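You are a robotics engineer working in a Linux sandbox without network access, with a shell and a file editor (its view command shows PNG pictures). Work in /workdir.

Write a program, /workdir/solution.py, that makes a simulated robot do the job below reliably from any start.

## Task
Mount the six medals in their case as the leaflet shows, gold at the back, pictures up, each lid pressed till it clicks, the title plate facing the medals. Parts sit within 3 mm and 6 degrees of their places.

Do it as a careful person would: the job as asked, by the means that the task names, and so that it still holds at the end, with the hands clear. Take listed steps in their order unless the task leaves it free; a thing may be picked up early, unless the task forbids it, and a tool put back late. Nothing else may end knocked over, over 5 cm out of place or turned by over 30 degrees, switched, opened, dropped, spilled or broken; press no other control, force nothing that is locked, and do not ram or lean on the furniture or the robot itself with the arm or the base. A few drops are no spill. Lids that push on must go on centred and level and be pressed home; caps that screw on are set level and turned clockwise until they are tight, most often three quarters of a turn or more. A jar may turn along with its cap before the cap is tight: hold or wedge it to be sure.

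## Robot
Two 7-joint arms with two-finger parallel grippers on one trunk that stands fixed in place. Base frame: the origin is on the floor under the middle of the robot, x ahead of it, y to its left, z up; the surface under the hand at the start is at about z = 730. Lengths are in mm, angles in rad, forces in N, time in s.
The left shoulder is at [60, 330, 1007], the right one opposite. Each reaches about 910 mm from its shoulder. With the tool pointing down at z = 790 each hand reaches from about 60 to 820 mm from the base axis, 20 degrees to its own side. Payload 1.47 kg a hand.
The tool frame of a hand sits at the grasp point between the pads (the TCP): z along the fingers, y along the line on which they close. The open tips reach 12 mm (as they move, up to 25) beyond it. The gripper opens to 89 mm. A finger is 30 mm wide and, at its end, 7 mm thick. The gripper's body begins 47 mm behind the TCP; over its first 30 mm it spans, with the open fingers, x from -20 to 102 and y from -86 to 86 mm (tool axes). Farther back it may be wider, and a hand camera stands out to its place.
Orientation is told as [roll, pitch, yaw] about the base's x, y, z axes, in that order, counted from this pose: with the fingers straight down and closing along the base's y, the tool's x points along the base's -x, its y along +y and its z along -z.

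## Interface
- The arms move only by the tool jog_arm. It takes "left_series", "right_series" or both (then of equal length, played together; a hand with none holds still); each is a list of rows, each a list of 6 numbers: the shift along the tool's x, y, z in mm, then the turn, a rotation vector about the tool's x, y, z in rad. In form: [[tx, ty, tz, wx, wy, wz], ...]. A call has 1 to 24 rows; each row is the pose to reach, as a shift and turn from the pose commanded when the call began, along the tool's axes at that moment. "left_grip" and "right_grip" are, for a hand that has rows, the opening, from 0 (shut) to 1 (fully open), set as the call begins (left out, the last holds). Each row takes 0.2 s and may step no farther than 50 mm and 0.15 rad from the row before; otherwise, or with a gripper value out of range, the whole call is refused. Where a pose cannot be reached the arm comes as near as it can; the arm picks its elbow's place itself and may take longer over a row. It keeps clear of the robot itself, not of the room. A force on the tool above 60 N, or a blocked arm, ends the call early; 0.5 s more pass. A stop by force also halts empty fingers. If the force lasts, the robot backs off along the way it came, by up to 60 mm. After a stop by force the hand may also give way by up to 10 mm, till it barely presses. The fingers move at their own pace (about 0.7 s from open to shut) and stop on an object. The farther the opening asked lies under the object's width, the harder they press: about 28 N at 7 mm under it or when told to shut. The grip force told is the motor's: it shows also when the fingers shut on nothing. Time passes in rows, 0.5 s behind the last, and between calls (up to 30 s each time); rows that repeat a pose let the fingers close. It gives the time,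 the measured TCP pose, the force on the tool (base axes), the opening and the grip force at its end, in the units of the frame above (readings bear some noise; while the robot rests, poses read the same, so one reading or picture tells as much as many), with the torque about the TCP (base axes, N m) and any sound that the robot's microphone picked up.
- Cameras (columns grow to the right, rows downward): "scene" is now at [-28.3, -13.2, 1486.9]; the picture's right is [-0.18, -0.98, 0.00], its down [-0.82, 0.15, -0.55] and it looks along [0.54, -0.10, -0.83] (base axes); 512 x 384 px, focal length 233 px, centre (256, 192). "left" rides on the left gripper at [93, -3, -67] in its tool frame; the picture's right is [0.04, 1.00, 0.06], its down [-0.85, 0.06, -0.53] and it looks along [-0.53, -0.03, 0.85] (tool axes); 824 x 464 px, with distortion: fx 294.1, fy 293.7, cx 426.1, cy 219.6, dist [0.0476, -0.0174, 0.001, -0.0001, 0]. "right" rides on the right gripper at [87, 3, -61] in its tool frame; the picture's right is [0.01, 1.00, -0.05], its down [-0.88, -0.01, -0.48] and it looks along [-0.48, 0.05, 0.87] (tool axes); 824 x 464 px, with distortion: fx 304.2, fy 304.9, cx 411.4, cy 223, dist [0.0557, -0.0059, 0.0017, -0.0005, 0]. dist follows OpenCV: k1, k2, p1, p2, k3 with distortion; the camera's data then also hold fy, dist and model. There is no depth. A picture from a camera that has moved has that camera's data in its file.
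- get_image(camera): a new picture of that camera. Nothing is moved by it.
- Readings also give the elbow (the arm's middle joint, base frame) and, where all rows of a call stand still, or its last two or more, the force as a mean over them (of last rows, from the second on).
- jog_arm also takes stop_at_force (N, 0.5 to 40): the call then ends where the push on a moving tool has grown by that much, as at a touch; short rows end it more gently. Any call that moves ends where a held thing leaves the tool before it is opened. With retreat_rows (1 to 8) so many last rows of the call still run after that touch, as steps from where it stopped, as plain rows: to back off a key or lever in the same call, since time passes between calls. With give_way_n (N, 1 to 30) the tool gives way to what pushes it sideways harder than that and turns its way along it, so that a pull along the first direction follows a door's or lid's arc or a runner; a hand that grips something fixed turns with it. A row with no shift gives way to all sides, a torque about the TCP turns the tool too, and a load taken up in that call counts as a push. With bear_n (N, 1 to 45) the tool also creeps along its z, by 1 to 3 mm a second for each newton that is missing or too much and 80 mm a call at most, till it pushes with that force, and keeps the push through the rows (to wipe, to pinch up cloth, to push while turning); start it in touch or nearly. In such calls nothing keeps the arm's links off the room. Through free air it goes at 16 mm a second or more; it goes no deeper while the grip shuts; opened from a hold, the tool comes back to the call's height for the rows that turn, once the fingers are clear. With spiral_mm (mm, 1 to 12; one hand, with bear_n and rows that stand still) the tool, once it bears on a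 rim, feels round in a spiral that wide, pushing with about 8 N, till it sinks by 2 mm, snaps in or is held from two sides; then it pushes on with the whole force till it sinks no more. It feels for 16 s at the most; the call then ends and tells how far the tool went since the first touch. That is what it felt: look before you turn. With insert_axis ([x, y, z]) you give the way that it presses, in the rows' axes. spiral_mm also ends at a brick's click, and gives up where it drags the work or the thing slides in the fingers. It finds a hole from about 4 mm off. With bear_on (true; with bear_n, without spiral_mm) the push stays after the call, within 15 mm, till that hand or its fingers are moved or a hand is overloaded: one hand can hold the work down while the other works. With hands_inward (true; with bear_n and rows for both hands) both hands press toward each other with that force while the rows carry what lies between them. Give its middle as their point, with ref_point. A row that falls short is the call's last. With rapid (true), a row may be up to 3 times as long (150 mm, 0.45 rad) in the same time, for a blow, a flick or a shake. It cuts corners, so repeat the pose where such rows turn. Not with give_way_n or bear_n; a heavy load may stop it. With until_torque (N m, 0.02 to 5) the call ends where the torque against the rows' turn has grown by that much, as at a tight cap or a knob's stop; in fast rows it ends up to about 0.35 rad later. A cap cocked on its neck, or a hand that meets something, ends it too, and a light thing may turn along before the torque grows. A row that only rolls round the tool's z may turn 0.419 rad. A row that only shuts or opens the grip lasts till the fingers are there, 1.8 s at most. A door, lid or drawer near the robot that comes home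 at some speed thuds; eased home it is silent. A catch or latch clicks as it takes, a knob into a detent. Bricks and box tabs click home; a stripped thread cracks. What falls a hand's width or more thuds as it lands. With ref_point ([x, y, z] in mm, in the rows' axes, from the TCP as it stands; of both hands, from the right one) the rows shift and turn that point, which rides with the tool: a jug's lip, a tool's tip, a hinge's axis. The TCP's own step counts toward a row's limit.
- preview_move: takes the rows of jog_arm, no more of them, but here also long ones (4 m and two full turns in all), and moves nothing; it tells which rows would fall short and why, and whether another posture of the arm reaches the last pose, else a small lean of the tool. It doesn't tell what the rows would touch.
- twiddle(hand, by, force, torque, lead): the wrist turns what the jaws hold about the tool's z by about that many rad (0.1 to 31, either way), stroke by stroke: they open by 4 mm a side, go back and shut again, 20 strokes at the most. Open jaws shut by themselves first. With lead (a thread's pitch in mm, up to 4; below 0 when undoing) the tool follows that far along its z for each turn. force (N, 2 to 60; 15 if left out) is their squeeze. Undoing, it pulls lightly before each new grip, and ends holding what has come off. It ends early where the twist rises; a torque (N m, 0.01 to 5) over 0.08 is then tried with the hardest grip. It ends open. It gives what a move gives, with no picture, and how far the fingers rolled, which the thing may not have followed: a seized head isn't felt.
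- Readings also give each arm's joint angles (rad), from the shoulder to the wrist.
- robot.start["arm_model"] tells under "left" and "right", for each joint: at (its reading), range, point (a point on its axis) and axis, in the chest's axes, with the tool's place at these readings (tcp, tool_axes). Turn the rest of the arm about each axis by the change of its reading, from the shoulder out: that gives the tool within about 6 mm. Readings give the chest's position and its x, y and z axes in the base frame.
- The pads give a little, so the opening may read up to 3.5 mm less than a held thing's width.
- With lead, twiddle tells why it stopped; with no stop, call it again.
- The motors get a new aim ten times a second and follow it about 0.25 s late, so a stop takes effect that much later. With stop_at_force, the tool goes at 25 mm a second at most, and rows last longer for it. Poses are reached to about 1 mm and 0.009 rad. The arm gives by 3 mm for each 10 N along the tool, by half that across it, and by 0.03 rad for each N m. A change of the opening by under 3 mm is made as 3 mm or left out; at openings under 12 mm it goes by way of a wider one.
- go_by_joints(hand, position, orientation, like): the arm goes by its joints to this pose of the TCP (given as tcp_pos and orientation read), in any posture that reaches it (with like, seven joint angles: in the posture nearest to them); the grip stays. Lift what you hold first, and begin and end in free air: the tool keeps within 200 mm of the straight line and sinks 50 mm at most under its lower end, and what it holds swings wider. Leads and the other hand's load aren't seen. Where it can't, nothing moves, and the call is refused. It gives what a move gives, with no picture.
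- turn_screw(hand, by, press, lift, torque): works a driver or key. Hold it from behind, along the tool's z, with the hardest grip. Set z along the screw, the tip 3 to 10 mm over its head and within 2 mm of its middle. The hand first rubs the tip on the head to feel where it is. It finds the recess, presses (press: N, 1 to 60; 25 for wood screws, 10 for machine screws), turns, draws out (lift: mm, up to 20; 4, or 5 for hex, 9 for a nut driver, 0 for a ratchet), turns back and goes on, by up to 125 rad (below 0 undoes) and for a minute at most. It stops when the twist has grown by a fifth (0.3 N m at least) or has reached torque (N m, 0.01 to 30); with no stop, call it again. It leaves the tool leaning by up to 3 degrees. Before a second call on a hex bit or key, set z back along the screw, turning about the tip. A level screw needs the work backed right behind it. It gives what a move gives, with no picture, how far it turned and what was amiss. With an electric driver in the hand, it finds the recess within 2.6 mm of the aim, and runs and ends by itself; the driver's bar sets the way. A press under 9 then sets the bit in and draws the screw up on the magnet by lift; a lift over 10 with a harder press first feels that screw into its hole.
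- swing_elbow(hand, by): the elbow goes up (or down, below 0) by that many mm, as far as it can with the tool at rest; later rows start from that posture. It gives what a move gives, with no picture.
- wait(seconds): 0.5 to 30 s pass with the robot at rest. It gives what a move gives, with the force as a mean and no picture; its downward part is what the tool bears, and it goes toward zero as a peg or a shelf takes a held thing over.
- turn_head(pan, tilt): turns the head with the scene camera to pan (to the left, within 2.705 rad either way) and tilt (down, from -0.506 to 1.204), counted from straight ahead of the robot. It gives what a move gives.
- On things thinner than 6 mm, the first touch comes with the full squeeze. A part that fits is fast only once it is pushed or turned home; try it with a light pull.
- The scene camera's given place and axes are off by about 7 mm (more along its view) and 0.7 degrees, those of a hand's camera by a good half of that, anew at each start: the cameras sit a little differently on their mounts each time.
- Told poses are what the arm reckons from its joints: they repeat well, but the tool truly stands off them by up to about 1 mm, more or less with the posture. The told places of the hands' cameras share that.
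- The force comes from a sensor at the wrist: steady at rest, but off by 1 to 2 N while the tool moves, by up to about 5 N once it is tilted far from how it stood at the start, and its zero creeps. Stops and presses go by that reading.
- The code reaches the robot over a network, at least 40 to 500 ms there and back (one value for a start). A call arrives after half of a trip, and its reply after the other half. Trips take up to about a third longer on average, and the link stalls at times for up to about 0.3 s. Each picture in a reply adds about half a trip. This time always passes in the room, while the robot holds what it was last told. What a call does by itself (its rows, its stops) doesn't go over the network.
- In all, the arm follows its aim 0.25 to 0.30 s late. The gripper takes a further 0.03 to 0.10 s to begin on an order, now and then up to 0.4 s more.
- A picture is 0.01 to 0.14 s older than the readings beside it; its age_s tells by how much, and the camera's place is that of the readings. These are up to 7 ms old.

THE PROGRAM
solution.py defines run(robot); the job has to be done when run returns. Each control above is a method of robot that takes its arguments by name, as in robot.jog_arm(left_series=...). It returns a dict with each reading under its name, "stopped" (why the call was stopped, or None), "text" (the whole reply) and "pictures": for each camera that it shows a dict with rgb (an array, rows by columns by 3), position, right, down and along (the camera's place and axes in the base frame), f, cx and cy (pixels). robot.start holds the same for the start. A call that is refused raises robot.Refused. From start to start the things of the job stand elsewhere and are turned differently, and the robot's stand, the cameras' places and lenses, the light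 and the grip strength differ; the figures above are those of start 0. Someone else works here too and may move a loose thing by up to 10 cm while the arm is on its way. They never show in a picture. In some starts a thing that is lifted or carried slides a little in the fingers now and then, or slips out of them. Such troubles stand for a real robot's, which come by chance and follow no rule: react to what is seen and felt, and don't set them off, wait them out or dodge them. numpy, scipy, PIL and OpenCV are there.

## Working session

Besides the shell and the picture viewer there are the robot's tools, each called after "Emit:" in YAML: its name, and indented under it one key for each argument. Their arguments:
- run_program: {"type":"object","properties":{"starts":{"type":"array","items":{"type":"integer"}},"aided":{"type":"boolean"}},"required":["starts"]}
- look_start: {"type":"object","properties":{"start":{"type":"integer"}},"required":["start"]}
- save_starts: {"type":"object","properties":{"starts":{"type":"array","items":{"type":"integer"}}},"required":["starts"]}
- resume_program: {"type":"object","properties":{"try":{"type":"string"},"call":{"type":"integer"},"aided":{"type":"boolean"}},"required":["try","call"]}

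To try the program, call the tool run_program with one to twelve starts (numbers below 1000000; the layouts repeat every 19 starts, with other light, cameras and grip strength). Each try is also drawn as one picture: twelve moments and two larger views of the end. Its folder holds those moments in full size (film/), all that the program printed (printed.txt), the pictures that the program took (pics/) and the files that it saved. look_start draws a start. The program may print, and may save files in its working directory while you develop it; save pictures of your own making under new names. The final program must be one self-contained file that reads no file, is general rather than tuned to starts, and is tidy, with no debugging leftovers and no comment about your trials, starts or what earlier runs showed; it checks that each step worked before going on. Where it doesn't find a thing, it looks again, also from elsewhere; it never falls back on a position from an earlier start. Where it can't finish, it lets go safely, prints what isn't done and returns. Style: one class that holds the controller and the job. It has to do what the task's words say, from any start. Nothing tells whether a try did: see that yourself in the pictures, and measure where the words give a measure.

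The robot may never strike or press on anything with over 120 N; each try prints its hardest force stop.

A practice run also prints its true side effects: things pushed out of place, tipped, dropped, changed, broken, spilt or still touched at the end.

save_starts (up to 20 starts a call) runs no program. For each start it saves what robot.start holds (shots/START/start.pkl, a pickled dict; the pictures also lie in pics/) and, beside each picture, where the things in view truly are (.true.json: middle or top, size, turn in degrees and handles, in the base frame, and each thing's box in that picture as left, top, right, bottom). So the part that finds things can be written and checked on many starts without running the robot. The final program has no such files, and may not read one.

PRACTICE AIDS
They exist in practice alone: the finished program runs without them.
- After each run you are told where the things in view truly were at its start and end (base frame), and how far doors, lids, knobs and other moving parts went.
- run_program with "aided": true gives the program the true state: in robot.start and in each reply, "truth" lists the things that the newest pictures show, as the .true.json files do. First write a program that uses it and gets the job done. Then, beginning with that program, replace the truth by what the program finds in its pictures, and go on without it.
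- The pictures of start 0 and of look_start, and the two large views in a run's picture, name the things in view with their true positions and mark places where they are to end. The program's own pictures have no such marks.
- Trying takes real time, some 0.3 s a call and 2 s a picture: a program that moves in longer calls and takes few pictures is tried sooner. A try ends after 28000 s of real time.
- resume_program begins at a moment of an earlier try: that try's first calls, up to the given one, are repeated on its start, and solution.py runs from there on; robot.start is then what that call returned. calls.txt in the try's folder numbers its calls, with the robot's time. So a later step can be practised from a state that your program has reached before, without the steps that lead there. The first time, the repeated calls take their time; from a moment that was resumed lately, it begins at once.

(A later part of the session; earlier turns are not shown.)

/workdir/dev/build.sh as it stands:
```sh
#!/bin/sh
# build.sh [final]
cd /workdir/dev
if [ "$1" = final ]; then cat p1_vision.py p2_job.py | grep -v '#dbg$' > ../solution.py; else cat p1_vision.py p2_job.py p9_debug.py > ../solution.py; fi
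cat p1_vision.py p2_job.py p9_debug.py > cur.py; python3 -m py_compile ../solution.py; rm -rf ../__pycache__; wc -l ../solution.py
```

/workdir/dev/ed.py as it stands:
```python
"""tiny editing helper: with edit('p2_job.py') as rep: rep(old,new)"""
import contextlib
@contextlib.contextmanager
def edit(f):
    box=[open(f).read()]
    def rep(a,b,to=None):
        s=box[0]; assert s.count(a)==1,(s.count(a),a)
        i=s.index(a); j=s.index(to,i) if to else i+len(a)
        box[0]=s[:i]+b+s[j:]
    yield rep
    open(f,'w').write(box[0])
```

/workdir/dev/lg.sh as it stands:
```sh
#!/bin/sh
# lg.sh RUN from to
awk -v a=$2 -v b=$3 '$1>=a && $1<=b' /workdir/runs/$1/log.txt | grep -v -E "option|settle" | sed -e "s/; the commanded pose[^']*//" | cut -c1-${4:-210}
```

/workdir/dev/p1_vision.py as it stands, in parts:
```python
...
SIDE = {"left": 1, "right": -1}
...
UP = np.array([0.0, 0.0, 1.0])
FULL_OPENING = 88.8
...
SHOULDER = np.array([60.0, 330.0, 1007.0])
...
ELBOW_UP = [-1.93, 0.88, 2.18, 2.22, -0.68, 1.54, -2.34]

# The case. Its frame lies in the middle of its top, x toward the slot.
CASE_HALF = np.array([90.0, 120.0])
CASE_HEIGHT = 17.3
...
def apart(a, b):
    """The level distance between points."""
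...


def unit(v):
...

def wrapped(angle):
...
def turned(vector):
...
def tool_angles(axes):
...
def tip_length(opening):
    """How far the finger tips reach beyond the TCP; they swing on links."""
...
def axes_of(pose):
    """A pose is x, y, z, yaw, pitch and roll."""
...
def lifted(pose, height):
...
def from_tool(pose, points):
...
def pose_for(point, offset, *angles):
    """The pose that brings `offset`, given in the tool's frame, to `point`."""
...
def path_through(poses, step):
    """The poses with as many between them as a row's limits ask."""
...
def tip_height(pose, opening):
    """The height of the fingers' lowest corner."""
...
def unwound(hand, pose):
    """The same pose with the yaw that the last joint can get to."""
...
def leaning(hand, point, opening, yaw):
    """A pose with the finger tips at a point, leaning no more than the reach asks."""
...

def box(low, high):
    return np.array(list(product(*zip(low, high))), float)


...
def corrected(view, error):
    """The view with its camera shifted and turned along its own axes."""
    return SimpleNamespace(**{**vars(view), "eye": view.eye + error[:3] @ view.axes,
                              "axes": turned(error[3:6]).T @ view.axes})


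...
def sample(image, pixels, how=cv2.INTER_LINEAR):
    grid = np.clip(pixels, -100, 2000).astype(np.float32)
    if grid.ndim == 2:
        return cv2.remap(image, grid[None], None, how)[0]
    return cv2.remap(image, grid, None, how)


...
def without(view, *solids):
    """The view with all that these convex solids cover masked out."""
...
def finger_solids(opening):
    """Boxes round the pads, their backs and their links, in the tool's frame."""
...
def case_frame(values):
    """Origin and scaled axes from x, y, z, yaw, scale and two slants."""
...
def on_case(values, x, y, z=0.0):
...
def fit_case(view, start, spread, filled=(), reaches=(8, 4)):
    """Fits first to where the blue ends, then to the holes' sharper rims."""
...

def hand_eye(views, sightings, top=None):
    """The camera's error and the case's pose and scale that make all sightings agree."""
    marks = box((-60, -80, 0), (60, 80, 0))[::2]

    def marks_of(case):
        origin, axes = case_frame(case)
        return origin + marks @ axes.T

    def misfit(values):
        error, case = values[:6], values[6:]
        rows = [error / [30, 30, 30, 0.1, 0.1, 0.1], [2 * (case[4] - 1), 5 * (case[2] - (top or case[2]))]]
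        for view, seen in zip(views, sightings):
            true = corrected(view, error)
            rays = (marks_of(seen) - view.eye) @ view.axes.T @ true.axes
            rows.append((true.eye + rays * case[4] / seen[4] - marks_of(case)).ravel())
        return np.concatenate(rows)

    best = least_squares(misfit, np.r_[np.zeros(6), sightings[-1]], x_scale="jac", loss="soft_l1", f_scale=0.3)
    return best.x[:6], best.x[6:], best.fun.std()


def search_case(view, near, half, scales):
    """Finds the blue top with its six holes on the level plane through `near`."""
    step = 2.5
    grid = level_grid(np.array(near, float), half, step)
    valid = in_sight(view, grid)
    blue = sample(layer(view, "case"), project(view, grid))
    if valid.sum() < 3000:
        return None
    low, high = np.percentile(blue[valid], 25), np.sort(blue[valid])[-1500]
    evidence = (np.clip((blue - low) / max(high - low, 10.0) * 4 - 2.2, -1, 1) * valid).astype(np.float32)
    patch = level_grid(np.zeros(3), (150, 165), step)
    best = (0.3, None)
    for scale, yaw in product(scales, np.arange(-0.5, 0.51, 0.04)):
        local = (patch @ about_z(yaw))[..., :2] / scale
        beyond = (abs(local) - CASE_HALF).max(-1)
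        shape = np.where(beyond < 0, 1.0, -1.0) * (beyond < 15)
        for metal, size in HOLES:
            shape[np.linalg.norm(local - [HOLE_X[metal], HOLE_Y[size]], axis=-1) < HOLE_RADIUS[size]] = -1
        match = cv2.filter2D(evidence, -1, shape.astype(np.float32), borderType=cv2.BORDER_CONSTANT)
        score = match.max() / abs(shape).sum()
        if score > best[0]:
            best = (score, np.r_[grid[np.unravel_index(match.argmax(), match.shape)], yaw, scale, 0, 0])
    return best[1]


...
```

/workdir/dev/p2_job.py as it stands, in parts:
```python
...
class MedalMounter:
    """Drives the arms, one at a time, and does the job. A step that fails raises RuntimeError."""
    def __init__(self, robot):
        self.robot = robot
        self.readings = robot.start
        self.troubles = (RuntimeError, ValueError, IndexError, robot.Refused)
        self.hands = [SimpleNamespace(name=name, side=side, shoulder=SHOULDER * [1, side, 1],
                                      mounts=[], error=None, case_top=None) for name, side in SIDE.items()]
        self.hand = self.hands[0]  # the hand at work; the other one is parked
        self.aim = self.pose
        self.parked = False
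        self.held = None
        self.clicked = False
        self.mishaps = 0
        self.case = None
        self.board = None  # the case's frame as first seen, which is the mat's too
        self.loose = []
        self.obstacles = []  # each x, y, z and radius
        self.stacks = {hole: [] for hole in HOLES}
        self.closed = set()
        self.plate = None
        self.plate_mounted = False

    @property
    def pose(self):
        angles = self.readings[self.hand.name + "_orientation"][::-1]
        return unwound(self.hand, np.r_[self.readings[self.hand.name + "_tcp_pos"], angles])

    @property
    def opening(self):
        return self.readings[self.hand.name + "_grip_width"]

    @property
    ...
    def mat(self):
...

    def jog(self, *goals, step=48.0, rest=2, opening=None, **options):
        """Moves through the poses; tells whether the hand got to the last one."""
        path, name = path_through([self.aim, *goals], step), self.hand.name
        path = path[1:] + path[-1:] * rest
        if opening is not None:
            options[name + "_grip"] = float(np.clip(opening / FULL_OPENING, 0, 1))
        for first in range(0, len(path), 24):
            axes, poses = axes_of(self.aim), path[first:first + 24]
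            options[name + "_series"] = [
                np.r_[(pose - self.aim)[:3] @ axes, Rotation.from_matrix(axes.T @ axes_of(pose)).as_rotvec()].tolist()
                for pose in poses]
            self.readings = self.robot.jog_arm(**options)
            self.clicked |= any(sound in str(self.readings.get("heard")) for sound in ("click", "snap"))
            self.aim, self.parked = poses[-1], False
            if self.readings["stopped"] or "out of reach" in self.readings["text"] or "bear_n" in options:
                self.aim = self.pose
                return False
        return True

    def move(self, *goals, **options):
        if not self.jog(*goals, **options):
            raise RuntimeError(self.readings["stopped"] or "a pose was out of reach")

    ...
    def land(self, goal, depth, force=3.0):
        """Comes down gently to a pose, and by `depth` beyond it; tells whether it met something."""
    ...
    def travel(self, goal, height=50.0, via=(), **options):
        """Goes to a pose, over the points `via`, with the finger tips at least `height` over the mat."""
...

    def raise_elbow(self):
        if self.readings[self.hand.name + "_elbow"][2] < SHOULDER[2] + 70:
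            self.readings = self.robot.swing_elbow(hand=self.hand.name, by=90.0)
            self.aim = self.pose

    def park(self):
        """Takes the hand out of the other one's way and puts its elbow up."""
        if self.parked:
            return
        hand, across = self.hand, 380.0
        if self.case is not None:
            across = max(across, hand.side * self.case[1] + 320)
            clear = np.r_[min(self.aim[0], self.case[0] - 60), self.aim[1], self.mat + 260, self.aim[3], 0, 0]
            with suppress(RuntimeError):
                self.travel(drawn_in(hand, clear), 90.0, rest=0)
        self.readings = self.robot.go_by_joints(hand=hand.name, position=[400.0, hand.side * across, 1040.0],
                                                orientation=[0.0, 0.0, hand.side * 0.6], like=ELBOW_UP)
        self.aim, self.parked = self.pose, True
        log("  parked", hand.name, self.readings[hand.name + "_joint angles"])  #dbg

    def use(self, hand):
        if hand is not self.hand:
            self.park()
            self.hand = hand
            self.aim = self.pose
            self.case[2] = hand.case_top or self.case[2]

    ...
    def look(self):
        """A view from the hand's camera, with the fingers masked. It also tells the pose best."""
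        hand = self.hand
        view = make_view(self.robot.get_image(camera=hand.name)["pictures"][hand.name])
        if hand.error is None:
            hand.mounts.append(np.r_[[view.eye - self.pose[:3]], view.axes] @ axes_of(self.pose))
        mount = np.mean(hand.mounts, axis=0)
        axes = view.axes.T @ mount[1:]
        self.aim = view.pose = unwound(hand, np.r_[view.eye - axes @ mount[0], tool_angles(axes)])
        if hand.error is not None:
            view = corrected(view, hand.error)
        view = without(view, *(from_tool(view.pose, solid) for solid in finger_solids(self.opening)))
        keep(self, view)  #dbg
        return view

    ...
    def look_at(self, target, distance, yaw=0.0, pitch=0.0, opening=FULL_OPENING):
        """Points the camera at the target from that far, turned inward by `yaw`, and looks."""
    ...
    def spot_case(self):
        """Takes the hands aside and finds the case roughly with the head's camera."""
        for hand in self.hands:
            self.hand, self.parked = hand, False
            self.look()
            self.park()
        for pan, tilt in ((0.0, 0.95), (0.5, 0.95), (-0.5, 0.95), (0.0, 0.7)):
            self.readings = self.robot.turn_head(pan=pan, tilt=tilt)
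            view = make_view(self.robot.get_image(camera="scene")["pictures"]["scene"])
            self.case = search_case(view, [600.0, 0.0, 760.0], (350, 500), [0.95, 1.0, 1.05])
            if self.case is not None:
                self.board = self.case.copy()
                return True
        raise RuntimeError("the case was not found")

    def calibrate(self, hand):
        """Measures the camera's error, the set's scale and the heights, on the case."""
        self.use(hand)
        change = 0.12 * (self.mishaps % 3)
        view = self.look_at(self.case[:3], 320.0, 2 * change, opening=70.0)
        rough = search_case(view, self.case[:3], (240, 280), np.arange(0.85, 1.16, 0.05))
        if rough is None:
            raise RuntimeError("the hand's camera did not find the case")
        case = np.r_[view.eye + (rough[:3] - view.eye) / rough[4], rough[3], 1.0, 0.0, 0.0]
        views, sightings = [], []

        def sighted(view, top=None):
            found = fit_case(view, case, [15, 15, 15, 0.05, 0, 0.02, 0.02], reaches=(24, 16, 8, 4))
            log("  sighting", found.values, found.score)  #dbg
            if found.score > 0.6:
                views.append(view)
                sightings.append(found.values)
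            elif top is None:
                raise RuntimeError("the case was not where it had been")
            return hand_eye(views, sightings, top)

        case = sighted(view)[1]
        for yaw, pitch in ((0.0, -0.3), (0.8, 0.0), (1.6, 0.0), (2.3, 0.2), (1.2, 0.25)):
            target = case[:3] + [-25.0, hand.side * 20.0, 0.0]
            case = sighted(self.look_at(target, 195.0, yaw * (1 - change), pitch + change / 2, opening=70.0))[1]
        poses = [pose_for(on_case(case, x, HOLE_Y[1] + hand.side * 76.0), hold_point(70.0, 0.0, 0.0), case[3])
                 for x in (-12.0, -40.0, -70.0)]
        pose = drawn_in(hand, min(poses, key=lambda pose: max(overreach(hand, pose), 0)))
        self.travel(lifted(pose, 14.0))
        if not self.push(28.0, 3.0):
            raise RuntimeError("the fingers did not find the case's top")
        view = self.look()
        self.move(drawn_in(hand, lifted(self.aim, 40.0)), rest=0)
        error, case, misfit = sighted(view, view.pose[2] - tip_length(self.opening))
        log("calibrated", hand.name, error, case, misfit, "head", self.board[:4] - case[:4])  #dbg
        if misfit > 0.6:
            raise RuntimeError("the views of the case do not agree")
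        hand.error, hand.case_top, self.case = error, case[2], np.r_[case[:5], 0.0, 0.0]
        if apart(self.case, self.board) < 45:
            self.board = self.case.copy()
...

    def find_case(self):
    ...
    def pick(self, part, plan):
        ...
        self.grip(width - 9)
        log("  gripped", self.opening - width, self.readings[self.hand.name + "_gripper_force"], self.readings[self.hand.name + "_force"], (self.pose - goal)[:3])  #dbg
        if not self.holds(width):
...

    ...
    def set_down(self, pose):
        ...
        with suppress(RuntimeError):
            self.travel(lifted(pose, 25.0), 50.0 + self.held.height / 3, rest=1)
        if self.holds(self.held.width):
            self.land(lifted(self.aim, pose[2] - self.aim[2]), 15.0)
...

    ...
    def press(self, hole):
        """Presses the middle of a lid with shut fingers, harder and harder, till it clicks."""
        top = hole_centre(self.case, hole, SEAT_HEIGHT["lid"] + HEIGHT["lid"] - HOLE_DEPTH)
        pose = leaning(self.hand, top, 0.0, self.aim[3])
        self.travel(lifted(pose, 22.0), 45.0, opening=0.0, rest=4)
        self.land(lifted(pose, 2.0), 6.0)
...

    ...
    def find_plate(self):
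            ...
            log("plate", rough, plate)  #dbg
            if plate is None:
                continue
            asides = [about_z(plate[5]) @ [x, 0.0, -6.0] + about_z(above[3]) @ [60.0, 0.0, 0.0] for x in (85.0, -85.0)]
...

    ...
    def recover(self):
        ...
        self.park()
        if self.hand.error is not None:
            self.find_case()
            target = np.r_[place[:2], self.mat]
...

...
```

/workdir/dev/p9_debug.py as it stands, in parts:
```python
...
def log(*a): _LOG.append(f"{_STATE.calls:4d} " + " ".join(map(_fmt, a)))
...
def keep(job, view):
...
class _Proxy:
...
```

View /workdir/dev/m.png

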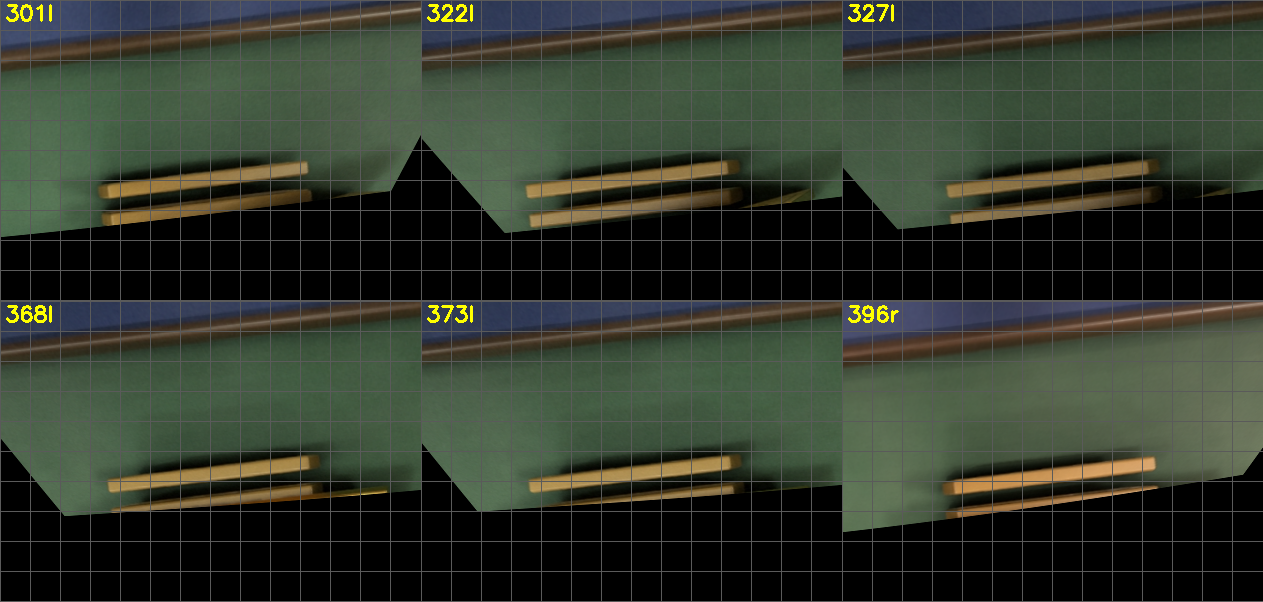

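```bash
cd /workdir/dev; ./lg.sh 012_start125 318 352 200 | grep -vE "option|disc|  File|\^\^" | cut -c1-200; echo; ./lg.sh 012_start122 524 545 200 | grep -vE "option|disc"| cut -c1-200; echo;  ./lg.sh 012_start123 258 280 200 | grep -vE "option|disc"| cut -c1-170;  ./lg.sh 012_start123 380 420 200 | grep -E "inspect|pick|TROU"| cut -c1-200; ./lg.sh 012_start126 410 445 200 | grep -E "inspect|pick|TROU"| cut -c1-200
```

```text
 319   seated? silver (silver 0) [1.87 0.24 -0.20] [0.00 -0.00 0.03] 0.89
 323 inspect silver 2 [532.06 364.96 741.16] -> {kind=silver size=2 radius=13.83 centre=[529.07 363.51 747.41] slant=[-0.02 0.03] turn=3.09 score=0.86 tone=-0.02 yellow=-0.23}
 326 pick left [529.07 363.51 767.93 3.121 0.000 0.000] pitch -0.00 yaw 0.03 cost 0.96 0.00 (silver 2) shift [-0.01 -0.54 -0.34] 0.92
 328   felt 0.18 8.84 -0.41 1251.10 [-0.721, 0.457, 0.637, 2.22, -0.48, 0.6, 0.25]
 330   gripped -0.06 27.40 [0.2, -0.3, 0.0] [0.04 0.23 0.01]
 334   held [-0.24 0.13 -0.28] [-0.01 -0.00 -0.01] 0.79
 334   case [0.40 0.17 0.35 0.000 0.000 0.002 0.003] 0.91
 336   landed silver (silver 2) [-0.15 0.10 -2.75] tips -0.17 [0.1, -0.2, 0.7]
 339   seated? silver (silver 2) [1.69 0.46 -0.55] [0.00 0.02 0.00] 0.91
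 340 TROUBLE it found no way there; nothing moved Traceback (most recent call last):
 345   parked left [-2.026, 0.873, 2.281, 2.225, -0.62, 1.576, -2.07]
 347   case [0.42 -0.18 0.06 -0.001 0.000 0.001 0.002] 0.78
 351   parked left [-2.026, 0.874, 2.283, 2.225, -0.618, 1.576, -2.07]

 526 inspect lid 2 [624.47 79.29 747.86] -> {kind=lid size=2 radius=18.49 centre=[624.80 78.96 743.49] slant=[0.00 0.00] turn=0.00 score=0.94 tone=-1.22 yellow=-0.19}
 528   parked left [-2.018, 0.881, 2.278, 2.224, -0.627, 1.581, -2.065]
 531 pick right [624.80 78.96 764.24 -0.743 0.000 0.000] pitch -0.00 yaw -0.09 cost 1.48 0.00 (gold 2) shift [-0.05 -0.08 0.02] 0.33
 531 TROUBLE a part was no longer where it had been 
 536   parked right [-2.1, 0.846, 2.267, 2.206, -0.611, 1.567, -2.166]
 538   case [6.16 -2.29 -0.20 0.009 0.000 -0.001 0.000] 0.83
 542   parked right [-2.112, 0.846, 2.269, 2.211, -0.613, 1.56, -2.173]

 259 pick left [551.72 220.93 778.69 0.107 -0.080 0.000] pitch -0.08 yaw 0.41 cost 0.80 0.00 (gold 0) shift [-0.05 0.16 0.00] 0.92
 261   felt -0.50 8.65 -0.68 1250.10 [-0.323, 0.456, 0.538, 2.168, -0.489, 0.546, -2.459]
 263   gripped -0.36 25.90 [0.3, -0.1, 0.6] [-0.17 0.21 -0.01]
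 266   held [-0.43 0.02 -0.42] [0.02 -0.00 0.00] 0.80
 266   case [0.49 -0.14 0.20 0.000 0.000 -0.001 -0.001] 0.97
 268   landed gold (gold 0) [-0.36 -0.06 -3.14] tips -0.44 [-0.1, -0.1, 1.1]
 271   seated? gold (gold 0) [0.60 -0.72 -0.21] [0.01 0.00 0.08] 0.95
 271 NOT SEATED
 278   seated? gold (gold 0) [1.36 -0.46 -0.29] [-0.00 0.00 0.02] 0.92
 383 inspect lid 2 [779.02 -256.90 751.35] -> {kind=lid size=2 radius=19.32 centre=[779.98 -256.91 750.54] slant=[0.01 0.01] turn=0.00 score=0.97 tone=-0.96 yellow=-0.17}
 386 pick right [783.51 -260.46 773.13 -0.789 -0.160 0.000] pitch -0.16 yaw -0.03 cost 1.43 0.00 (gold 2) shift [-0.15 -0.53 0.05] 0.92
 392 TROUBLE in insert ove
 392 TROUBLE stopped in row 8 (right hand): the held thing left the tool
 405 inspect lid 2 [744.09 -191.05 749.94] -> {kind=lid size=2 radius=19.32 centre=[744.22 -191.32 750.37] slant=[0.01 0.01] turn=0.00 score=0.91 tone=-0.99 yellow=-0.17}
 408 pick right [744.22 -191.32 770.81 -0.930 0.000 0.000] pitch -0.00 yaw -0.03 cost 0.42 0.00 (gold 2) shift [-0.19 -0.08 0.03] 0.95
 415 inspect lid 2 [504.64 -295.59 751.87] -> {kind=lid size=2 radius=19.17 centre=[505.75 -296.20 750.61] slant=[0.01 0.00] turn=0.00 score=0.88 tone=-0.98 yellow=-0.17}
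 418 pick right [505.75 -296.20 771.11 -0.254 0.000 0.000] pitch -0.00 yaw 0.06 cost 0.09 0.00 (silver 2) shift [0.09 0.14 0.07] 0.93
 424 TROUBLE in insert ove
 424 TROUBLE stopped in row 5 (right hand): the held thing left the tool
 437 inspect lid 2 [507.42 -248.01 750.90] -> {kind=lid size=2 radius=19.17 centre=[507.79 -248.23 750.89] slant=[-0.00 0.00] turn=0.00 score=0.98 tone=-0.94 yellow=-0.16}
 440 pick right [507.79 -248.23 771.39 -0.149 0.000 0.000] pitch -0.00 yaw 0.05 cost 0.06 0.00 (silver 2) shift [-0.05 0.13 -0.01] 0.96
```

```bash
cd /workdir/dev && python3 - <<'E'
from ed import edit
with edit('p1_vision.py') as rep:
    rep('''def box(low, high):''','''def joint_twists(arm, angles):
    """How each of the five middle joints moves the hand: rows of its axis and that axis's moment."""
    origin, axes, twists = SHOULDER[2] * UP, np.eye(3), []
    for point, axis, turn in zip(arm["point"], np.array(arm["axis"]), np.subtract(angles, arm["at"])):
        centre = origin + axes @ point
        twists.append(np.r_[axes @ axis, np.cross(centre, axes @ axis)])
        axes = axes @ turned(axis * turn)
        origin = centre - axes @ point
    return np.array(twists[1:6])


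def displaced(twist, point, axes):
    return point + np.cross(twist[:3], point) + twist[3:], turned(twist[:3]) @ axes


def drift_of(pose, twist):
    """By how much a small twist changes a pose."""
    point, axes = displaced(twist, pose[:3], axes_of(pose))
    return np.r_[point - pose[:3], wrapped(tool_angles(axes) - pose[3:])]


def box(low, high):''')
    rep('''    """The view with its camera shifted and turned along its own axes."""
    return SimpleNamespace(**{**vars(view), "eye": view.eye + error[:3] @ view.axes,
                              "axes": turned(error[3:6]).T @ view.axes})
''','''    """The true view, from the camera's shift and turn on its mount and the joints' offsets."""
    eye, axes = displaced(error[6:] @ view.twists, view.eye + error[:3] @ view.axes, view.axes.T @ turned(error[3:6]))
    return SimpleNamespace(**{**vars(view), "eye": eye, "axes": axes.T})
''')
    rep('''    if grid.ndim == 2:
        return cv2.remap(image, grid[None], None, how)[0]
    return cv2.remap(image, grid, None, how)
''','''    if grid.ndim == 2:
        return sample(image, grid[None], how)[0]
    return cv2.remap(image, grid, None, how, borderMode=cv2.BORDER_REPLICATE)
''')
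    rep('''def hand_eye(views, sightings, top=None):''','''def hand_eye(views, sightings, touch=None):
    """The arm's and its camera's errors, and the case's pose and scale, that make all sightings agree.

    `touch` is a view that was taken with the finger tips on the case's top.
    """
    marks = box((-60, -80, 0), (60, 80, 0))[::2]

    def marks_of(case):
        origin, axes = case_frame(case)
        return origin + marks @ axes.T

    def misfit(values):
        error, case = values[:11], np.r_[values[11:], 0.0, 0.0]
        rows = [error / np.repeat([30, 0.1, 0.02], [3, 3, 5]), [2 * (case[4] - 1)]]
        if touch:
            rows.append([2 * (touch.tips + drift_of(touch.pose, error[6:] @ touch.twists)[2] - case[2])])
        for view, seen in zip(views, sightings):
            true = corrected(view, error)
            rays = (marks_of(seen) - view.eye) @ view.axes.T @ true.axes
            rows.append((true.eye + rays * case[4] / seen[4] - marks_of(case)).ravel())
        return np.concatenate(rows)

    best = least_squares(misfit, np.r_[np.zeros(11), sightings[-1][:5]], x_scale="jac", loss="soft_l1", f_scale=0.3)
    return best.x[:11], np.r_[best.x[11:], 0.0, 0.0], best.fun.std()


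''','def search_case')
with edit('p2_job.py') as rep:
    rep('''        self.readings = robot.start
        self.troubles''','''        self.troubles''')
    rep('''        self.hands = [SimpleNamespace(name=name''','''        self.hands = [SimpleNamespace(name=name, side=side, shoulder=SHOULDER * [1, side, 1],
                                      arm=robot.start["arm_model"][name], mounts=[], error=np.zeros(11),
                                      calibrated=False, case_top=None) for name, side in SIDE.items()]
        self.hand = self.hands[0]  # the hand at work; the other one is parked
        self.read(robot.start)
''','''        self.parked = False''')
    rep('''    @property
    def pose(self):''','','''    @property
    def tips(self)''')
    rep('''    def jog(self, *goals''','''    def read(self, readings):
        """Takes in the working hand's readings. Its true pose stands off the told one by `drift`."""
        hand, name = self.hand, self.hand.name
        told = unwound(hand, np.r_[readings[name + "_tcp_pos"], readings[name + "_orientation"][::-1]])
        self.readings = readings
        self.twists = joint_twists(hand.arm, readings[name + "_joint angles"])
        self.drift = drift_of(told, hand.error[6:] @ self.twists)
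        self.aim = self.pose = told + self.drift
        self.opening = readings[name + "_grip_width"]
        self.force = np.array(readings[name + "_force"])

    def jog(self, *goals, step=48.0, rest=2, opening=None, **options):
        """Moves through the poses; tells whether the hand got to the last one."""
        path, name = path_through([self.aim, *goals], step), self.hand.name
        start, *path = np.array(path + path[-1:] * rest) - self.drift
        if opening is not None:
            options[name + "_grip"] = float(np.clip(opening / FULL_OPENING, 0, 1))
        for first in range(0, len(path), 24):
            axes, poses = axes_of(start), path[first:first + 24]
            options[name + "_series"] = [
                np.r_[(pose - start)[:3] @ axes, Rotation.from_matrix(axes.T @ axes_of(pose)).as_rotvec()].tolist()
                for pose in poses]
            self.read(self.robot.jog_arm(**options))
            self.parked = False
            self.clicked |= any(sound in str(self.readings.get("heard")) for sound in ("click", "snap"))
            if self.readings["stopped"] or "out of reach" in self.readings["text"] or "bear_n" in options:
                return False
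            start = poses[-1]
            self.aim = start + self.drift
        return True

''','    def move(self')
    rep('''    def raise_elbow(self):''','''    def swing_elbow(self, rise):
        self.read(self.robot.swing_elbow(hand=self.hand.name, by=rise))

    def raise_elbow(self):
        if self.readings[self.hand.name + "_elbow"][2] < SHOULDER[2] + 70:
            self.swing_elbow(90.0)

''','    def park(self)')
    rep('''        self.readings = self.robot.go_by_joints(hand=hand.name, position=[400.0, hand.side * across, 1040.0],
                                                orientation=[0.0, 0.0, hand.side * 0.6], like=ELBOW_UP)
        self.aim, self.parked = self.pose, True
''','''        self.read(self.robot.go_by_joints(hand=hand.name, position=[400.0, hand.side * across, 1040.0],
                                          orientation=[0.0, 0.0, hand.side * 0.6], like=ELBOW_UP))
        self.parked = True
''')
    rep('''            self.hand = hand
            self.aim = self.pose
''','''            self.hand = hand
            self.read(self.readings)
''')
    rep('''        if hand.error is None:
            hand.mounts.append''','''        if not hand.calibrated:
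            hand.mounts.append(np.r_[[view.eye - self.pose[:3]], view.axes] @ axes_of(self.pose))
        mount = np.mean(hand.mounts, axis=0)
        axes = view.axes.T @ mount[1:]
        self.aim = unwound(hand, np.r_[view.eye - axes @ mount[0], tool_angles(axes)]) + self.drift
        view.pose, view.tips, view.twists = self.aim, tip_height(self.aim, self.opening), self.twists
        fingers = (from_tool(view.pose, solid) for solid in finger_solids(self.opening))
        view = without(corrected(view, hand.error), *fingers)
''','''        keep(self, view)''')
    rep('''            self.hand, self.parked = hand, False
''','''            self.hand, self.parked = hand, False
            self.read(self.readings)
''')
    rep('''            self.readings = self.robot.turn_head(pan=pan, tilt=tilt)
''','''            self.robot.turn_head(pan=pan, tilt=tilt)
''')
    rep('''        """Measures the camera's error, the set's scale and the heights, on the case."""''','''        """Measures the errors of an arm and its camera, the set's scale and the heights, on the case."""''')
    rep('''        def sighted(view, top=None):''','''        def sighted(view, touching=False):
            found = fit_case(view, case, [15, 15, 15, 0.05, 0, 0.02, 0.02], reaches=(24, 16, 8, 4))
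            log("  sighting", found.values, found.score)  #dbg
            if found.score > 0.6:
                views.append(view)
                sightings.append(found.values)
            elif not touching:
                raise RuntimeError("the case was not where it had been")
            return hand_eye(views, sightings, view if touching else None)

        case = sighted(view)[1]
        for rise, x, y, distance, yaw, pitch in CALIBRATION_VIEWS:
            if rise:
                self.swing_elbow(rise)
            target = case[:3] + [x, hand.side * y, 0.0]
            case = sighted(self.look_at(target, distance, yaw * (1 - change), pitch + change / 2, opening=70.0))[1]
''','''        poses = [pose_for(on_case(case, x''')
    rep('''sighted(view, view.pose[2] - tip_length(self.opening))''','''sighted(view, touching=True)''')
    rep('''log("calibrated", hand.name, error, case''','''log("calibrated", hand.name, error[:6], error[6:] * 1000, case''')
    rep('''        hand.error, hand.case_top, self.case = error, case[2], np.r_[case[:5], 0.0, 0.0]
''','''        hand.error, hand.calibrated, hand.case_top, self.case = error, True, case[2], case
        self.read(self.readings)
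''')
    rep('''        if self.hand.error is not None:
            self.find_case()''','''        if self.hand.calibrated:
            self.find_case()''')
    rep('''            self.travel(lifted(pose, 25.0), 50.0 + self.held.height / 3, rest=1)
''','''            self.travel(lifted(pose, 30.0), 50.0 + self.held.height / 3, rest=0)
            self.move(lifted(pose, 20.0), rest=1)
''')
    rep('''        if plate is None:
            raise RuntimeError("the title plate was no longer''','''        if plate is None or apart(plate, self.plate) > 6:
            raise RuntimeError("the title plate was no longer''')
with edit('p1_vision.py') as rep:
    rep('''
# The case. Its frame''','''
# Each the elbow's rise, the target's place from the case's middle, its distance, and the hand's yaw and pitch.
CALIBRATION_VIEWS = ((0, -90, 150, 300, 0.0, 0.25), (-120, -70, 100, 260, 0.4, 0.0), (0, -25, 20, 195, 1.2, 0.25),
                     (120, -25, 20, 195, 2.3, 0.2), (0, -25, 20, 195, 1.6, 0.0), (0, -25, 20, 195, 0.8, 0.0),
                     (0, -60, -70, 240, 0.0, 0.1), (0, -25, 20, 195, 0.0, -0.3))

# The case. Its frame''')
E
sed -i 's/self.readings\[self.hand.name + "_force"\]/self.force/g' p2_job.py; grep -n "self.aim = self.pose\|self.readings = " p2_job.py
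cat > x_press.py <<'E'

def run(robot):
    job = MedalMounter(_Proxy(robot))
    try:
        job.spot_case()
        for hand in job.hands:
            job.calibrate(hand)
            for x, y in ((-12, 40), (50, -45), (-75, 105)):
                top = on_case(job.case, x, hand.side * y, 0)
                for k in (0.0, 0.2, 0.4, "g"):
                    try:
                        pose = leaning(hand, top, 0.0, job.case[3] + hand.side * 0.2)
                        job.travel(lifted(pose, 14.0), 30.0, opening=0.0, rest=4); f0 = job.force
                        job.land(lifted(pose, 2.0), 6.0); inward = unit((hand.shoulder - top) * [1, 1, 0]); B = np.array([inward, np.cross(UP, inward), UP]); p0 = job.pose
                        out = []
                        for force in (12, 25):
                            o = dict(give_way_n=2.0) if k == "g" else {}
                            job.jog(rest=8, bear_n=force, insert_axis=(unit((0 if k == "g" else k) * inward - UP) @ axes_of(job.aim)).tolist(), **o)
                            out += [B @ (job.force - f0)]
                        log("PRESS", hand.name, round(apart(top, hand.shoulder)), pose[4], k, *out, B @ (job.pose - p0)[:3])
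                    except Exception as e: log("PRESS", k, str(e)[:200])
                    job.jog(lifted(job.aim, 14.0), step=10.0, rest=1); job.aim = job.pose
            job.find_case()
        job.park()
    except Exception: print(traceback.format_exc())
    open("log.txt", "w").write("\n".join(_LOG) + "\n"); pickle.dump(_KEPT, open("kept.pkl", "wb"))
E
./build.sh; cat p1_vision.py p2_job.py p9_debug.py x_press.py > ../solution.py
```

```text
47:        self.readings = readings
50:        self.aim = self.pose = told + self.drift
605:        self.aim = self.pose
1675 ../solution.py
```

Emit:
run_program:
  starts: [118,104,116]

```text
start 118: the program ran to its end; ended at 352 s after 188 calls; force stops 0; side effects: none; picture: runs/014_start118/film.png
truly, at the start (base frame, mm): large capsule middle [470.0, 333.0, 753.0], turned -152.0 degrees; large gold medal middle [556.0, -172.0, 757.0], turned -94.0 degrees; large capsule middle [676.0, 358.0, 753.0], turned -21.0 degrees; large silver medal middle [515.0, 375.0, 757.0], turned 95.0 degrees; medium capsule middle [755.0, 324.0, 753.0], turned 7.0 degrees; medium gold medal middle [549.0, -91.0, 757.0], turned -98.0 degrees; medium capsule middle [629.0, 274.0, 753.0], turned -31.0 degrees; medium silver medal middle [521.0, 298.0, 757.0], turned -71.0 degrees; small capsule middle [641.0, 496.0, 753.0], turned 100.0 degrees; small gold medal middle [555.0, -252.0, 757.0], turned -88.0 degrees; small capsule middle [461.0, 475.0, 753.0], turned 163.0 degrees; small silver medal middle [508.0, 457.0, 757.0], turned 93.0 degrees; title plate middle [516.0, 105.0, 764.0], turned 89.0 degrees; large capsule lid middle [760.0, -98.0, 751.0], turned 68.0 degrees; large capsule lid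 middle [635.0, -96.0, 751.0], turned 26.0 degrees; medium capsule lid middle [762.0, -247.0, 751.0], turned -132.0 degrees
truly, at the end (base frame, mm): large capsule middle [470.0, 333.0, 753.0], turned -152.0 degrees; large gold medal middle [556.0, -172.0, 757.0], turned -94.0 degrees; large capsule middle [676.0, 358.0, 753.0], turned -21.0 degrees; large silver medal middle [515.0, 375.0, 757.0], turned 95.0 degrees; medium capsule middle [756.0, 323.0, 753.0], turned 7.0 degrees; medium gold medal middle [550.0, -91.0, 757.0], turned -98.0 degrees; medium capsule middle [629.0, 274.0, 753.0], turned -31.0 degrees; medium silver medal middle [521.0, 298.0, 757.0], turned -71.0 degrees; small capsule middle [641.0, 496.0, 753.0], turned 100.0 degrees; small gold medal middle [555.0, -252.0, 757.0], turned -88.0 degrees; small capsule middle [461.0, 475.0, 753.0], turned 163.0 degrees; title plate middle [516.0, 105.0, 764.0], turned 89.0 degrees; large capsule lid middle [760.0, -98.0, 751.0], turned 68.0 degrees; large capsule lid middle [636.0, -96.0, 751.0], turned 26.0 degrees; medium capsule lid middle [762.0, -247.0, 751.0], turned -132.0 degrees; medium capsule lid middle [675.0, -168.0, 751.0], turned 53.0 degrees

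start 104: the program ran to its end; ended at 316 s after 182 calls; force stops 0; side effects: none; picture: runs/014_start104/film.png
truly, at the start (base frame, mm): large capsule middle [774.0, 363.0, 753.0], turned 10.0 degrees; large gold medal middle [545.0, 220.0, 758.0], turned -101.0 degrees; large capsule middle [691.0, -249.0, 753.0], turned -77.0 degrees; large silver medal middle [612.0, -325.0, 758.0], turned 75.0 degrees; medium capsule middle [484.0, 327.0, 753.0], turned -10.0 degrees; medium gold medal middle [561.0, 139.0, 758.0], turned 102.0 degrees; medium capsule middle [489.0, 160.0, 753.0], turned 60.0 degrees; medium silver medal middle [603.0, -240.0, 758.0], turned 110.0 degrees; small capsule middle [756.0, -440.0, 753.0], turned -77.0 degrees; small gold medal middle [535.0, 306.0, 758.0], turned 98.0 degrees; small capsule middle [650.0, 212.0, 753.0], turned -81.0 degrees; small silver medal middle [617.0, -409.0, 758.0], turned 85.0 degrees; title plate middle [564.0, -34.0, 765.0], turned 101.0 degrees; large capsule lid middle [800.0, -321.0, 751.0], turned 164.0 degrees; large capsule lid middle [612.0, 282.0, 751.0], turned 131.0 degrees; medium capsule lid middle [857.0, -375.0, 751.0], turned -9.0 degrees
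truly, at the end (base frame, mm): large capsule middle [774.0, 363.0, 753.0], turned 10.0 degrees; large gold medal middle [546.0, 220.0, 758.0], turned -101.0 degrees; large capsule middle [692.0, -249.0, 753.0], turned -77.0 degrees; large silver medal middle [613.0, -325.0, 758.0], turned 75.0 degrees; medium capsule middle [485.0, 327.0, 753.0], turned -10.0 degrees; medium gold medal middle [562.0, 139.0, 758.0], turned 102.0 degrees; medium capsule middle [490.0, 160.0, 753.0], turned 60.0 degrees; medium silver medal middle [603.0, -240.0, 758.0], turned 110.0 degrees; small capsule middle [757.0, -440.0, 753.0], turned -77.0 degrees; small gold medal middle [535.0, 306.0, 758.0], turned 98.0 degrees; small capsule middle [650.0, 212.0, 753.0], turned -81.0 degrees; small silver medal middle [618.0, -409.0, 758.0], turned 85.0 degrees; title plate middle [564.0, -34.0, 765.0], turned 101.0 degrees; large capsule lid middle [801.0, -321.0, 751.0], turned 164.0 degrees; large capsule lid middle [613.0, 282.0, 751.0], turned 131.0 degrees; medium capsule lid middle [857.0, -375.0, 751.0], turned -9.0 degrees

start 116: the program ran to its end; ended at 363 s after 205 calls; force stops 0; side effects: none; picture: runs/014_start116/film.png
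truly, at the start (base frame, mm): large capsule middle [518.0, 301.0, 744.0], turned 46.0 degrees; large gold medal middle [386.0, 371.0, 749.0], turned -75.0 degrees; large capsule middle [628.0, 333.0, 744.0], turned 50.0 degrees; large silver medal middle [420.0, -161.0, 749.0], turned 59.0 degrees; medium capsule middle [616.0, 523.0, 744.0], turned -179.0 degrees; medium gold medal middle [393.0, 284.0, 749.0], turned -114.0 degrees; medium capsule middle [322.0, 438.0, 744.0], turned -176.0 degrees; medium silver medal middle [422.0, -84.0, 749.0], turned 71.0 degrees; small capsule middle [509.0, -290.0, 744.0], turned -108.0 degrees; small gold medal middle [377.0, 445.0, 749.0], turned 97.0 degrees; small capsule middle [646.0, -97.0, 744.0], turned -5.0 degrees; small silver medal middle [433.0, -239.0, 749.0], turned -93.0 degrees; title plate middle [377.0, 101.0, 755.0], turned 94.0 degrees; large capsule lid middle [611.0, -175.0, 742.0], turned -5.0 degrees; large capsule lid middle [483.0, -64.0, 742.0], turned -21.0 degrees; medium capsule lid middle [617.0, -240.0, 742.0], turned -127.0 degrees
truly, at the end (base frame, mm): large capsule middle [518.0, 301.0, 744.0], turned 46.0 degrees; large gold medal middle [387.0, 371.0, 749.0], turned -75.0 degrees; large capsule middle [629.0, 333.0, 744.0], turned 50.0 degrees; large silver medal middle [421.0, -161.0, 749.0], turned 59.0 degrees; medium capsule middle [616.0, 523.0, 744.0], turned -179.0 degrees; medium gold medal middle [393.0, 284.0, 749.0], turned -114.0 degrees; medium capsule middle [323.0, 438.0, 744.0], turned -176.0 degrees; medium silver medal middle [423.0, -84.0, 749.0], turned 71.0 degrees; small capsule middle [510.0, -290.0, 744.0], turned -108.0 degrees; small gold medal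 middle [377.0, 445.0, 749.0], turned 97.0 degrees; small capsule middle [647.0, -97.0, 744.0], turned -5.0 degrees; small silver medal middle [434.0, -239.0, 749.0], turned -93.0 degrees; title plate middle [377.0, 101.0, 755.0], turned 94.0 degrees; large capsule lid middle [612.0, -175.0, 742.0], turned -5.0 degrees; large capsule lid middle [483.0, -64.0, 742.0], turned -21.0 degrees; medium capsule lid middle [618.0, -240.0, 742.0], turned -127.0 degrees
```

```bash
cd /workdir/dev && ./build.sh; for s in 118 104 116; do grep -E "calibrated| case " ../runs/014_start$s/log.txt | sed 's/ head.*//' | cut -c1-200; done; grep -h PRESS ../runs/014_start104/log.txt ../runs/014_start116/log.txt | cut -c11-150
```

```text
1675 ../solution.py
  30 calibrated left [-3.67 -2.03 5.64 -0.005 0.007 -0.003] [-8.46 -0.40 6.74 -0.875 -6.033] [646.11 110.31 763.60 0.068 0.998 0.000 0.000] 0.21
 103   case [0.17 -0.10 0.37 0.000 0.000 -0.001 0.001] 0.85
 129 calibrated right [-6.03 -0.07 1.48 -0.009 -0.000 -0.002] [0.36 0.39 -0.17 0.515 -2.142] [647.11 112.45 763.92 0.072 1.002 0.000 0.000] 0.13
 186   case [0.24 0.14 -0.02 -0.000 0.000 -0.001 0.002] 0.86
  30 calibrated left [-2.29 -0.82 -4.63 0.001 -0.001 -0.001] [0.81 0.46 -0.14 -0.707 -0.718] [695.22 -37.33 764.23 0.112 1.007 0.000 0.000] 0.16
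  85   case [0.07 0.10 0.09 -0.001 0.000 -0.001 0.002] 0.88
 111 calibrated right [-1.18 1.20 -0.19 0.007 0.005 -0.004] [7.09 -0.35 -3.27 4.626 -0.235] [694.92 -36.01 764.76 0.117 1.008 0.000 0.000] 0.13
 180   case [0.40 0.25 0.08 -0.001 0.000 -0.000 0.001] 0.87
  30 calibrated left [5.65 0.37 0.67 -0.006 -0.003 -0.004] [-0.48 0.52 0.16 0.155 0.389] [515.24 111.08 755.08 0.075 0.958 0.000 0.000] 0.12
 104   case [0.49 -0.30 0.17 0.000 0.000 -0.001 0.000] 0.89
 130 calibrated right [-0.77 -2.28 4.08 -0.001 -0.007 0.002] [3.82 -0.01 -3.67 -3.507 1.998] [517.00 110.57 755.33 0.074 0.960 0.000 0.000] 0.13
 203   case [0.02 -0.04 0.02 -0.000 0.000 -0.000 0.000] 0.86
 left 701 0.00 0.00 [6.05 -0.52 12.10] [14.30 -1.12 24.70] [-0.90 0.20 -0.10]
 left 701 0.00 0.20 [2.33 -0.12 11.80] [7.00 -0.81 26.30] [0.14 -0.26 -0.19]
 left 701 0.00 0.40 [-2.46 -0.06 11.30] [-2.68 -0.29 25.80] [0.45 -0.19 -0.09]
 left 701 0.00 g [-0.55 0.39 12.20] [2.69 -0.38 25.90] [-0.54 0.17 -0.30]
 0.00 a pose was out of reach
 0.20 a pose was out of reach
 0.40 a pose was out of reach
 g a pose was out of reach
 left 612 0.00 0.00 [7.02 -0.44 12.00] [13.28 -1.36 24.40] [-0.49 0.09 -0.10]
 left 612 0.00 0.20 [4.87 -0.16 14.60] [9.03 -0.45 27.10] [0.00 0.00 -0.20]
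 left 612 0.00 0.40 [0.67 -0.23 13.80] [1.61 -0.77 27.70] [0.54 -0.17 -0.29]
 left 612 0.00 g [0.31 -0.40 10.80] [1.29 -0.81 24.90] [-0.49 0.10 -0.50]
 right 677 0.00 0.00 [4.10 -0.25 11.30] [12.89 0.42 24.20] [-1.12 -0.08 0.00]
 right 677 0.00 0.20 [2.86 0.14 12.90] [6.63 0.67 27.10] [0.33 0.09 -0.17]
 right 677 0.00 0.40 [-2.53 0.15 12.20] [-4.33 0.77 25.60] [0.38 -0.04 -0.17]
 right 677 0.00 g [-0.07 0.35 10.90] [2.64 0.12 25.20] [-1.03 -0.11 -0.40]
 right 762 -0.28 0.00 [10.02 0.07 11.50] [21.91 -0.80 24.50] [-0.33 -0.38 -0.49]
 right 762 -0.28 0.20 [6.31 0.05 13.20] [11.00 -0.42 27.10] [0.36 -0.04 -0.97]
 right 762 -0.28 0.40 [-0.80 0.18 8.60] [-6.08 0.17 20.30] [2.77 0.09 -3.05]
 right 762 -0.28 g [2.37 0.25 12.00] [2.10 0.17 24.70] [-0.58 -0.02 -0.19]
 right 600 0.00 0.00 [4.56 -0.49 11.60] [12.87 0.25 25.50] [-1.35 0.02 -0.32]
 right 600 0.00 0.20 [2.65 0.11 12.40] [9.25 1.07 26.80] [-0.35 -0.10 -0.19]
 right 600 0.00 0.40 [1.51 0.47 12.80] [-0.39 0.44 26.40] [0.46 -0.13 -0.09]
 right 600 0.00 g [1.92 0.44 13.00] [2.27 0.23 26.00] [-0.89 -0.13 -0.10]
 left 477 0.00 0.00 [5.48 -0.45 12.40] [9.04 -1.47 24.80] [-1.31 0.54 0.20]
 left 477 0.00 0.20 [4.58 -1.14 13.40] [7.46 -1.58 27.70] [-0.08 0.18 -0.20]
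 left 477 0.00 0.40 [0.94 -0.70 13.40] [1.69 -1.47 26.60] [-0.00 -0.00 -0.20]
 left 477 0.00 g [-0.09 -0.58 11.30] [0.50 0.10 23.80] [-0.26 0.11 -0.20]
 left 568 0.00 0.00 [5.82 -0.85 12.30] [11.24 -1.79 24.70] [-0.76 -0.05 -0.40]
 left 568 0.00 0.20 [2.82 -0.69 13.30] [8.02 -1.41 27.10] [-0.18 0.13 -0.20]
 left 568 0.00 0.40 [0.55 -1.07 12.20] [2.47 -1.77 27.60] [-0.05 0.09 -0.20]
 left 568 0.00 g [1.02 0.63 11.10] [1.25 -0.26 25.50] [-0.67 -0.01 -0.10]
 left 396 0.00 0.00 [3.70 -0.36 11.30] [9.23 -0.54 23.70] [-0.35 0.10 -0.20]
 left 396 0.00 0.20 [4.84 -0.62 14.70] [9.48 -1.61 29.00] [-0.13 0.06 -0.10]
 left 396 0.00 0.40 [3.03 -1.53 13.40] [6.51 -1.22 29.50] [-0.00 -0.00 -0.10]
 left 396 0.00 g [-1.36 -0.03 8.20] [1.55 -0.23 26.40] [0.09 0.03 -0.10]
 right 602 0.00 0.00 [5.81 -0.10 11.00] [9.05 0.22 24.20] [-2.27 0.14 0.00]
 right 602 0.00 0.20 [4.70 -0.45 13.20] [7.71 -1.13 26.20] [-0.22 0.04 -0.21]
 right 602 0.00 0.40 [0.21 0.08 12.20] [1.39 -0.84 27.30] [0.18 0.19 -0.31]
 right 602 0.00 g [0.02 -0.42 10.60] [2.15 -0.45 24.60] [-0.29 0.10 -0.11]
 right 699 0.00 0.00 [5.60 -0.70 11.40] [12.31 -0.10 24.40] [-1.91 0.02 -0.10]
 right 699 0.00 0.20 [3.18 0.26 12.60] [6.08 0.23 26.80] [0.12 0.09 -0.22]
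 right 699 0.00 0.40 [-1.49 0.33 12.50] [-4.48 1.56 25.00] [0.33 0.02 -0.22]
 right 699 0.00 g [1.13 0.16 11.60] [1.12 1.01 24.10] [-0.45 0.08 -0.32]
 right 516 0.00 0.00 [4.06 -1.10 12.20] [8.82 -1.21 24.40] [-1.52 0.20 -0.21]
 right 516 0.00 0.20 [4.46 -0.78 14.30] [9.00 -1.62 28.00] [-0.16 0.12 -0.10]
 right 516 0.00 0.40 [0.23 0.73 13.60] [2.82 0.22 28.20] [0.25 0.29 -0.30]
 right 516 0.00 g [1.52 0.55 11.30] [1.94 0.58 24.80] [-0.24 0.18 -0.20]
```

```bash
cd /workdir/dev && python3 - <<'E'
from ed import edit
with edit('p2_job.py') as rep:
    rep("bear_n=force, insert_axis","bear_n=force, give_way_n=2.0, insert_axis")
    rep('''harder and harder, till it clicks."""''','''harder and harder, till it clicks.

        The hand gives way sideways, or the arm's flex would shove the mat.
        """''')
E
./build.sh
python3 - <<'E'
import glob,re
for f in sorted(glob.glob('/workdir/runs/0*/log.txt')):
    L=open(f).readlines()
    for i,l in enumerate(L):
        if '<jog_arm>' in l and 'left the tool' in l:
            ins=[k for k in L[:i] if ' inspect ' in k][-1].split(); pk=[k for k in L[:i] if ' pick ' in k][-1]
            nx=[k for k in L[i:] if f'inspect {ins[2]} {ins[3]}' in k][:1]
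            print(f.split('/')[3],l.split()[0],ins[2:4],pk.split()[0],re.search(r'\[.*?\]',pk)[0][:22],re.search(r'row \d+',l)[0],'thud' in l,nx and re.search(r'centre=.*?turn|None',nx[0])[0])
E
```

```text
1678 ../solution.py
008_start1 384 ['lid', '2'] 361 [665.05 313.42 767.99  row 6 False centre=[675.60 -191.36 745.31] slant=[-0.00 0.02] turn
008_start1 418 ['lid', '0'] 395 [498.91 -199.68 765.30 row 4 False centre=[626.49 -251.32 745.05] slant=[-0.00 0.00] turn
008_start1 447 ['lid', '2'] 426 [675.60 -191.36 767.24 row 5 False []
008_start1 478 ['lid', '0'] 455 [626.49 -251.32 764.94 row 5 False []
008_start1 536 ['lid', '1'] 513 [669.12 -335.43 765.93 row 3 False []
008_start7 444 ['lid', '0'] 421 [526.03 -175.82 767.79 row 6 False centre=[643.88 220.99 747.61] slant=[0.01 -0.01] turn
008_start7 471 ['lid', '1'] 452 [550.35 -261.18 768.75 row 6 False centre=[667.07 348.37 748.01] slant=[-0.00 0.00] turn
008_start7 532 ['lid', '0'] 513 [643.88 220.99 767.56  row 6 False []
008_start7 563 ['lid', '1'] 540 [667.07 348.37 769.13  row 6 False []
008_start7 594 ['lid', '2'] 571 [523.89 392.39 770.44  row 6 False []
009_start10 295 ['gold', '1'] 286 [520.73 -137.40 772.02 row 4 False []
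009_start10 346 ['gold', '0'] 336 [575.02 -111.10 761.08 row 5 False []
009_start10 366 ['gold', '2'] 360 [527.68 -292.69 770.01 row 6 False []
009_start6 171 ['capsule', '0'] 167 [779.00 355.39 775.25  row 3 False centre=[776.53 346.87 752.48] slant=[0.00 0.25] turn
010_start11 436 ['lid', '1'] 430 [716.12 -375.29 758.89 row 9 False centre=[669.05 -218.44 740.13] slant=[0.00 0.01] turn
010_start14 153 ['capsule', '0'] 147 [591.79 337.41 774.63  row 15 False []
010_start18 425 ['lid', '2'] 419 [523.36 244.75 764.23  row 8 False centre=[561.43 140.40 743.93] slant=[-0.00 0.00] turn
011_start104 449 ['lid', '1'] 443 [668.83 -339.60 771.93 row 4 False centre=[672.46 -336.21 752.95] slant=[-0.01 -0.01] turn
011_start41 75 ['capsule', '1'] 69 [494.32 -341.57 758.99 row 18 False centre=[410.89 356.72 737.47] slant=[0.00 0.00] turn
011_start43 188 ['capsule', '0'] 182 [425.55 354.99 759.44  row 1 False centre=[426.33 355.90 740.39] slant=[-0.00 -0.01] turn
011_start43 489 ['lid', '2'] 483 [507.48 -419.50 758.05 row 8 False centre=[518.69 -279.74 737.51] slant=[0.01 0.01] turn
011_start63 128 ['capsule', '2'] 122 [629.81 269.48 777.56  row 8 False centre=[609.95 139.15 756.72] slant=[-0.01 -0.00] turn
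012_start123 392 ['lid', '2'] 386 [783.51 -260.46 773.13 row 8 False centre=[744.22 -191.32 750.37] slant=[0.01 0.01] turn
012_start126 424 ['lid', '2'] 418 [505.75 -296.20 771.11 row 5 False centre=[507.79 -248.23 750.89] slant=[-0.00 0.00] turn
```

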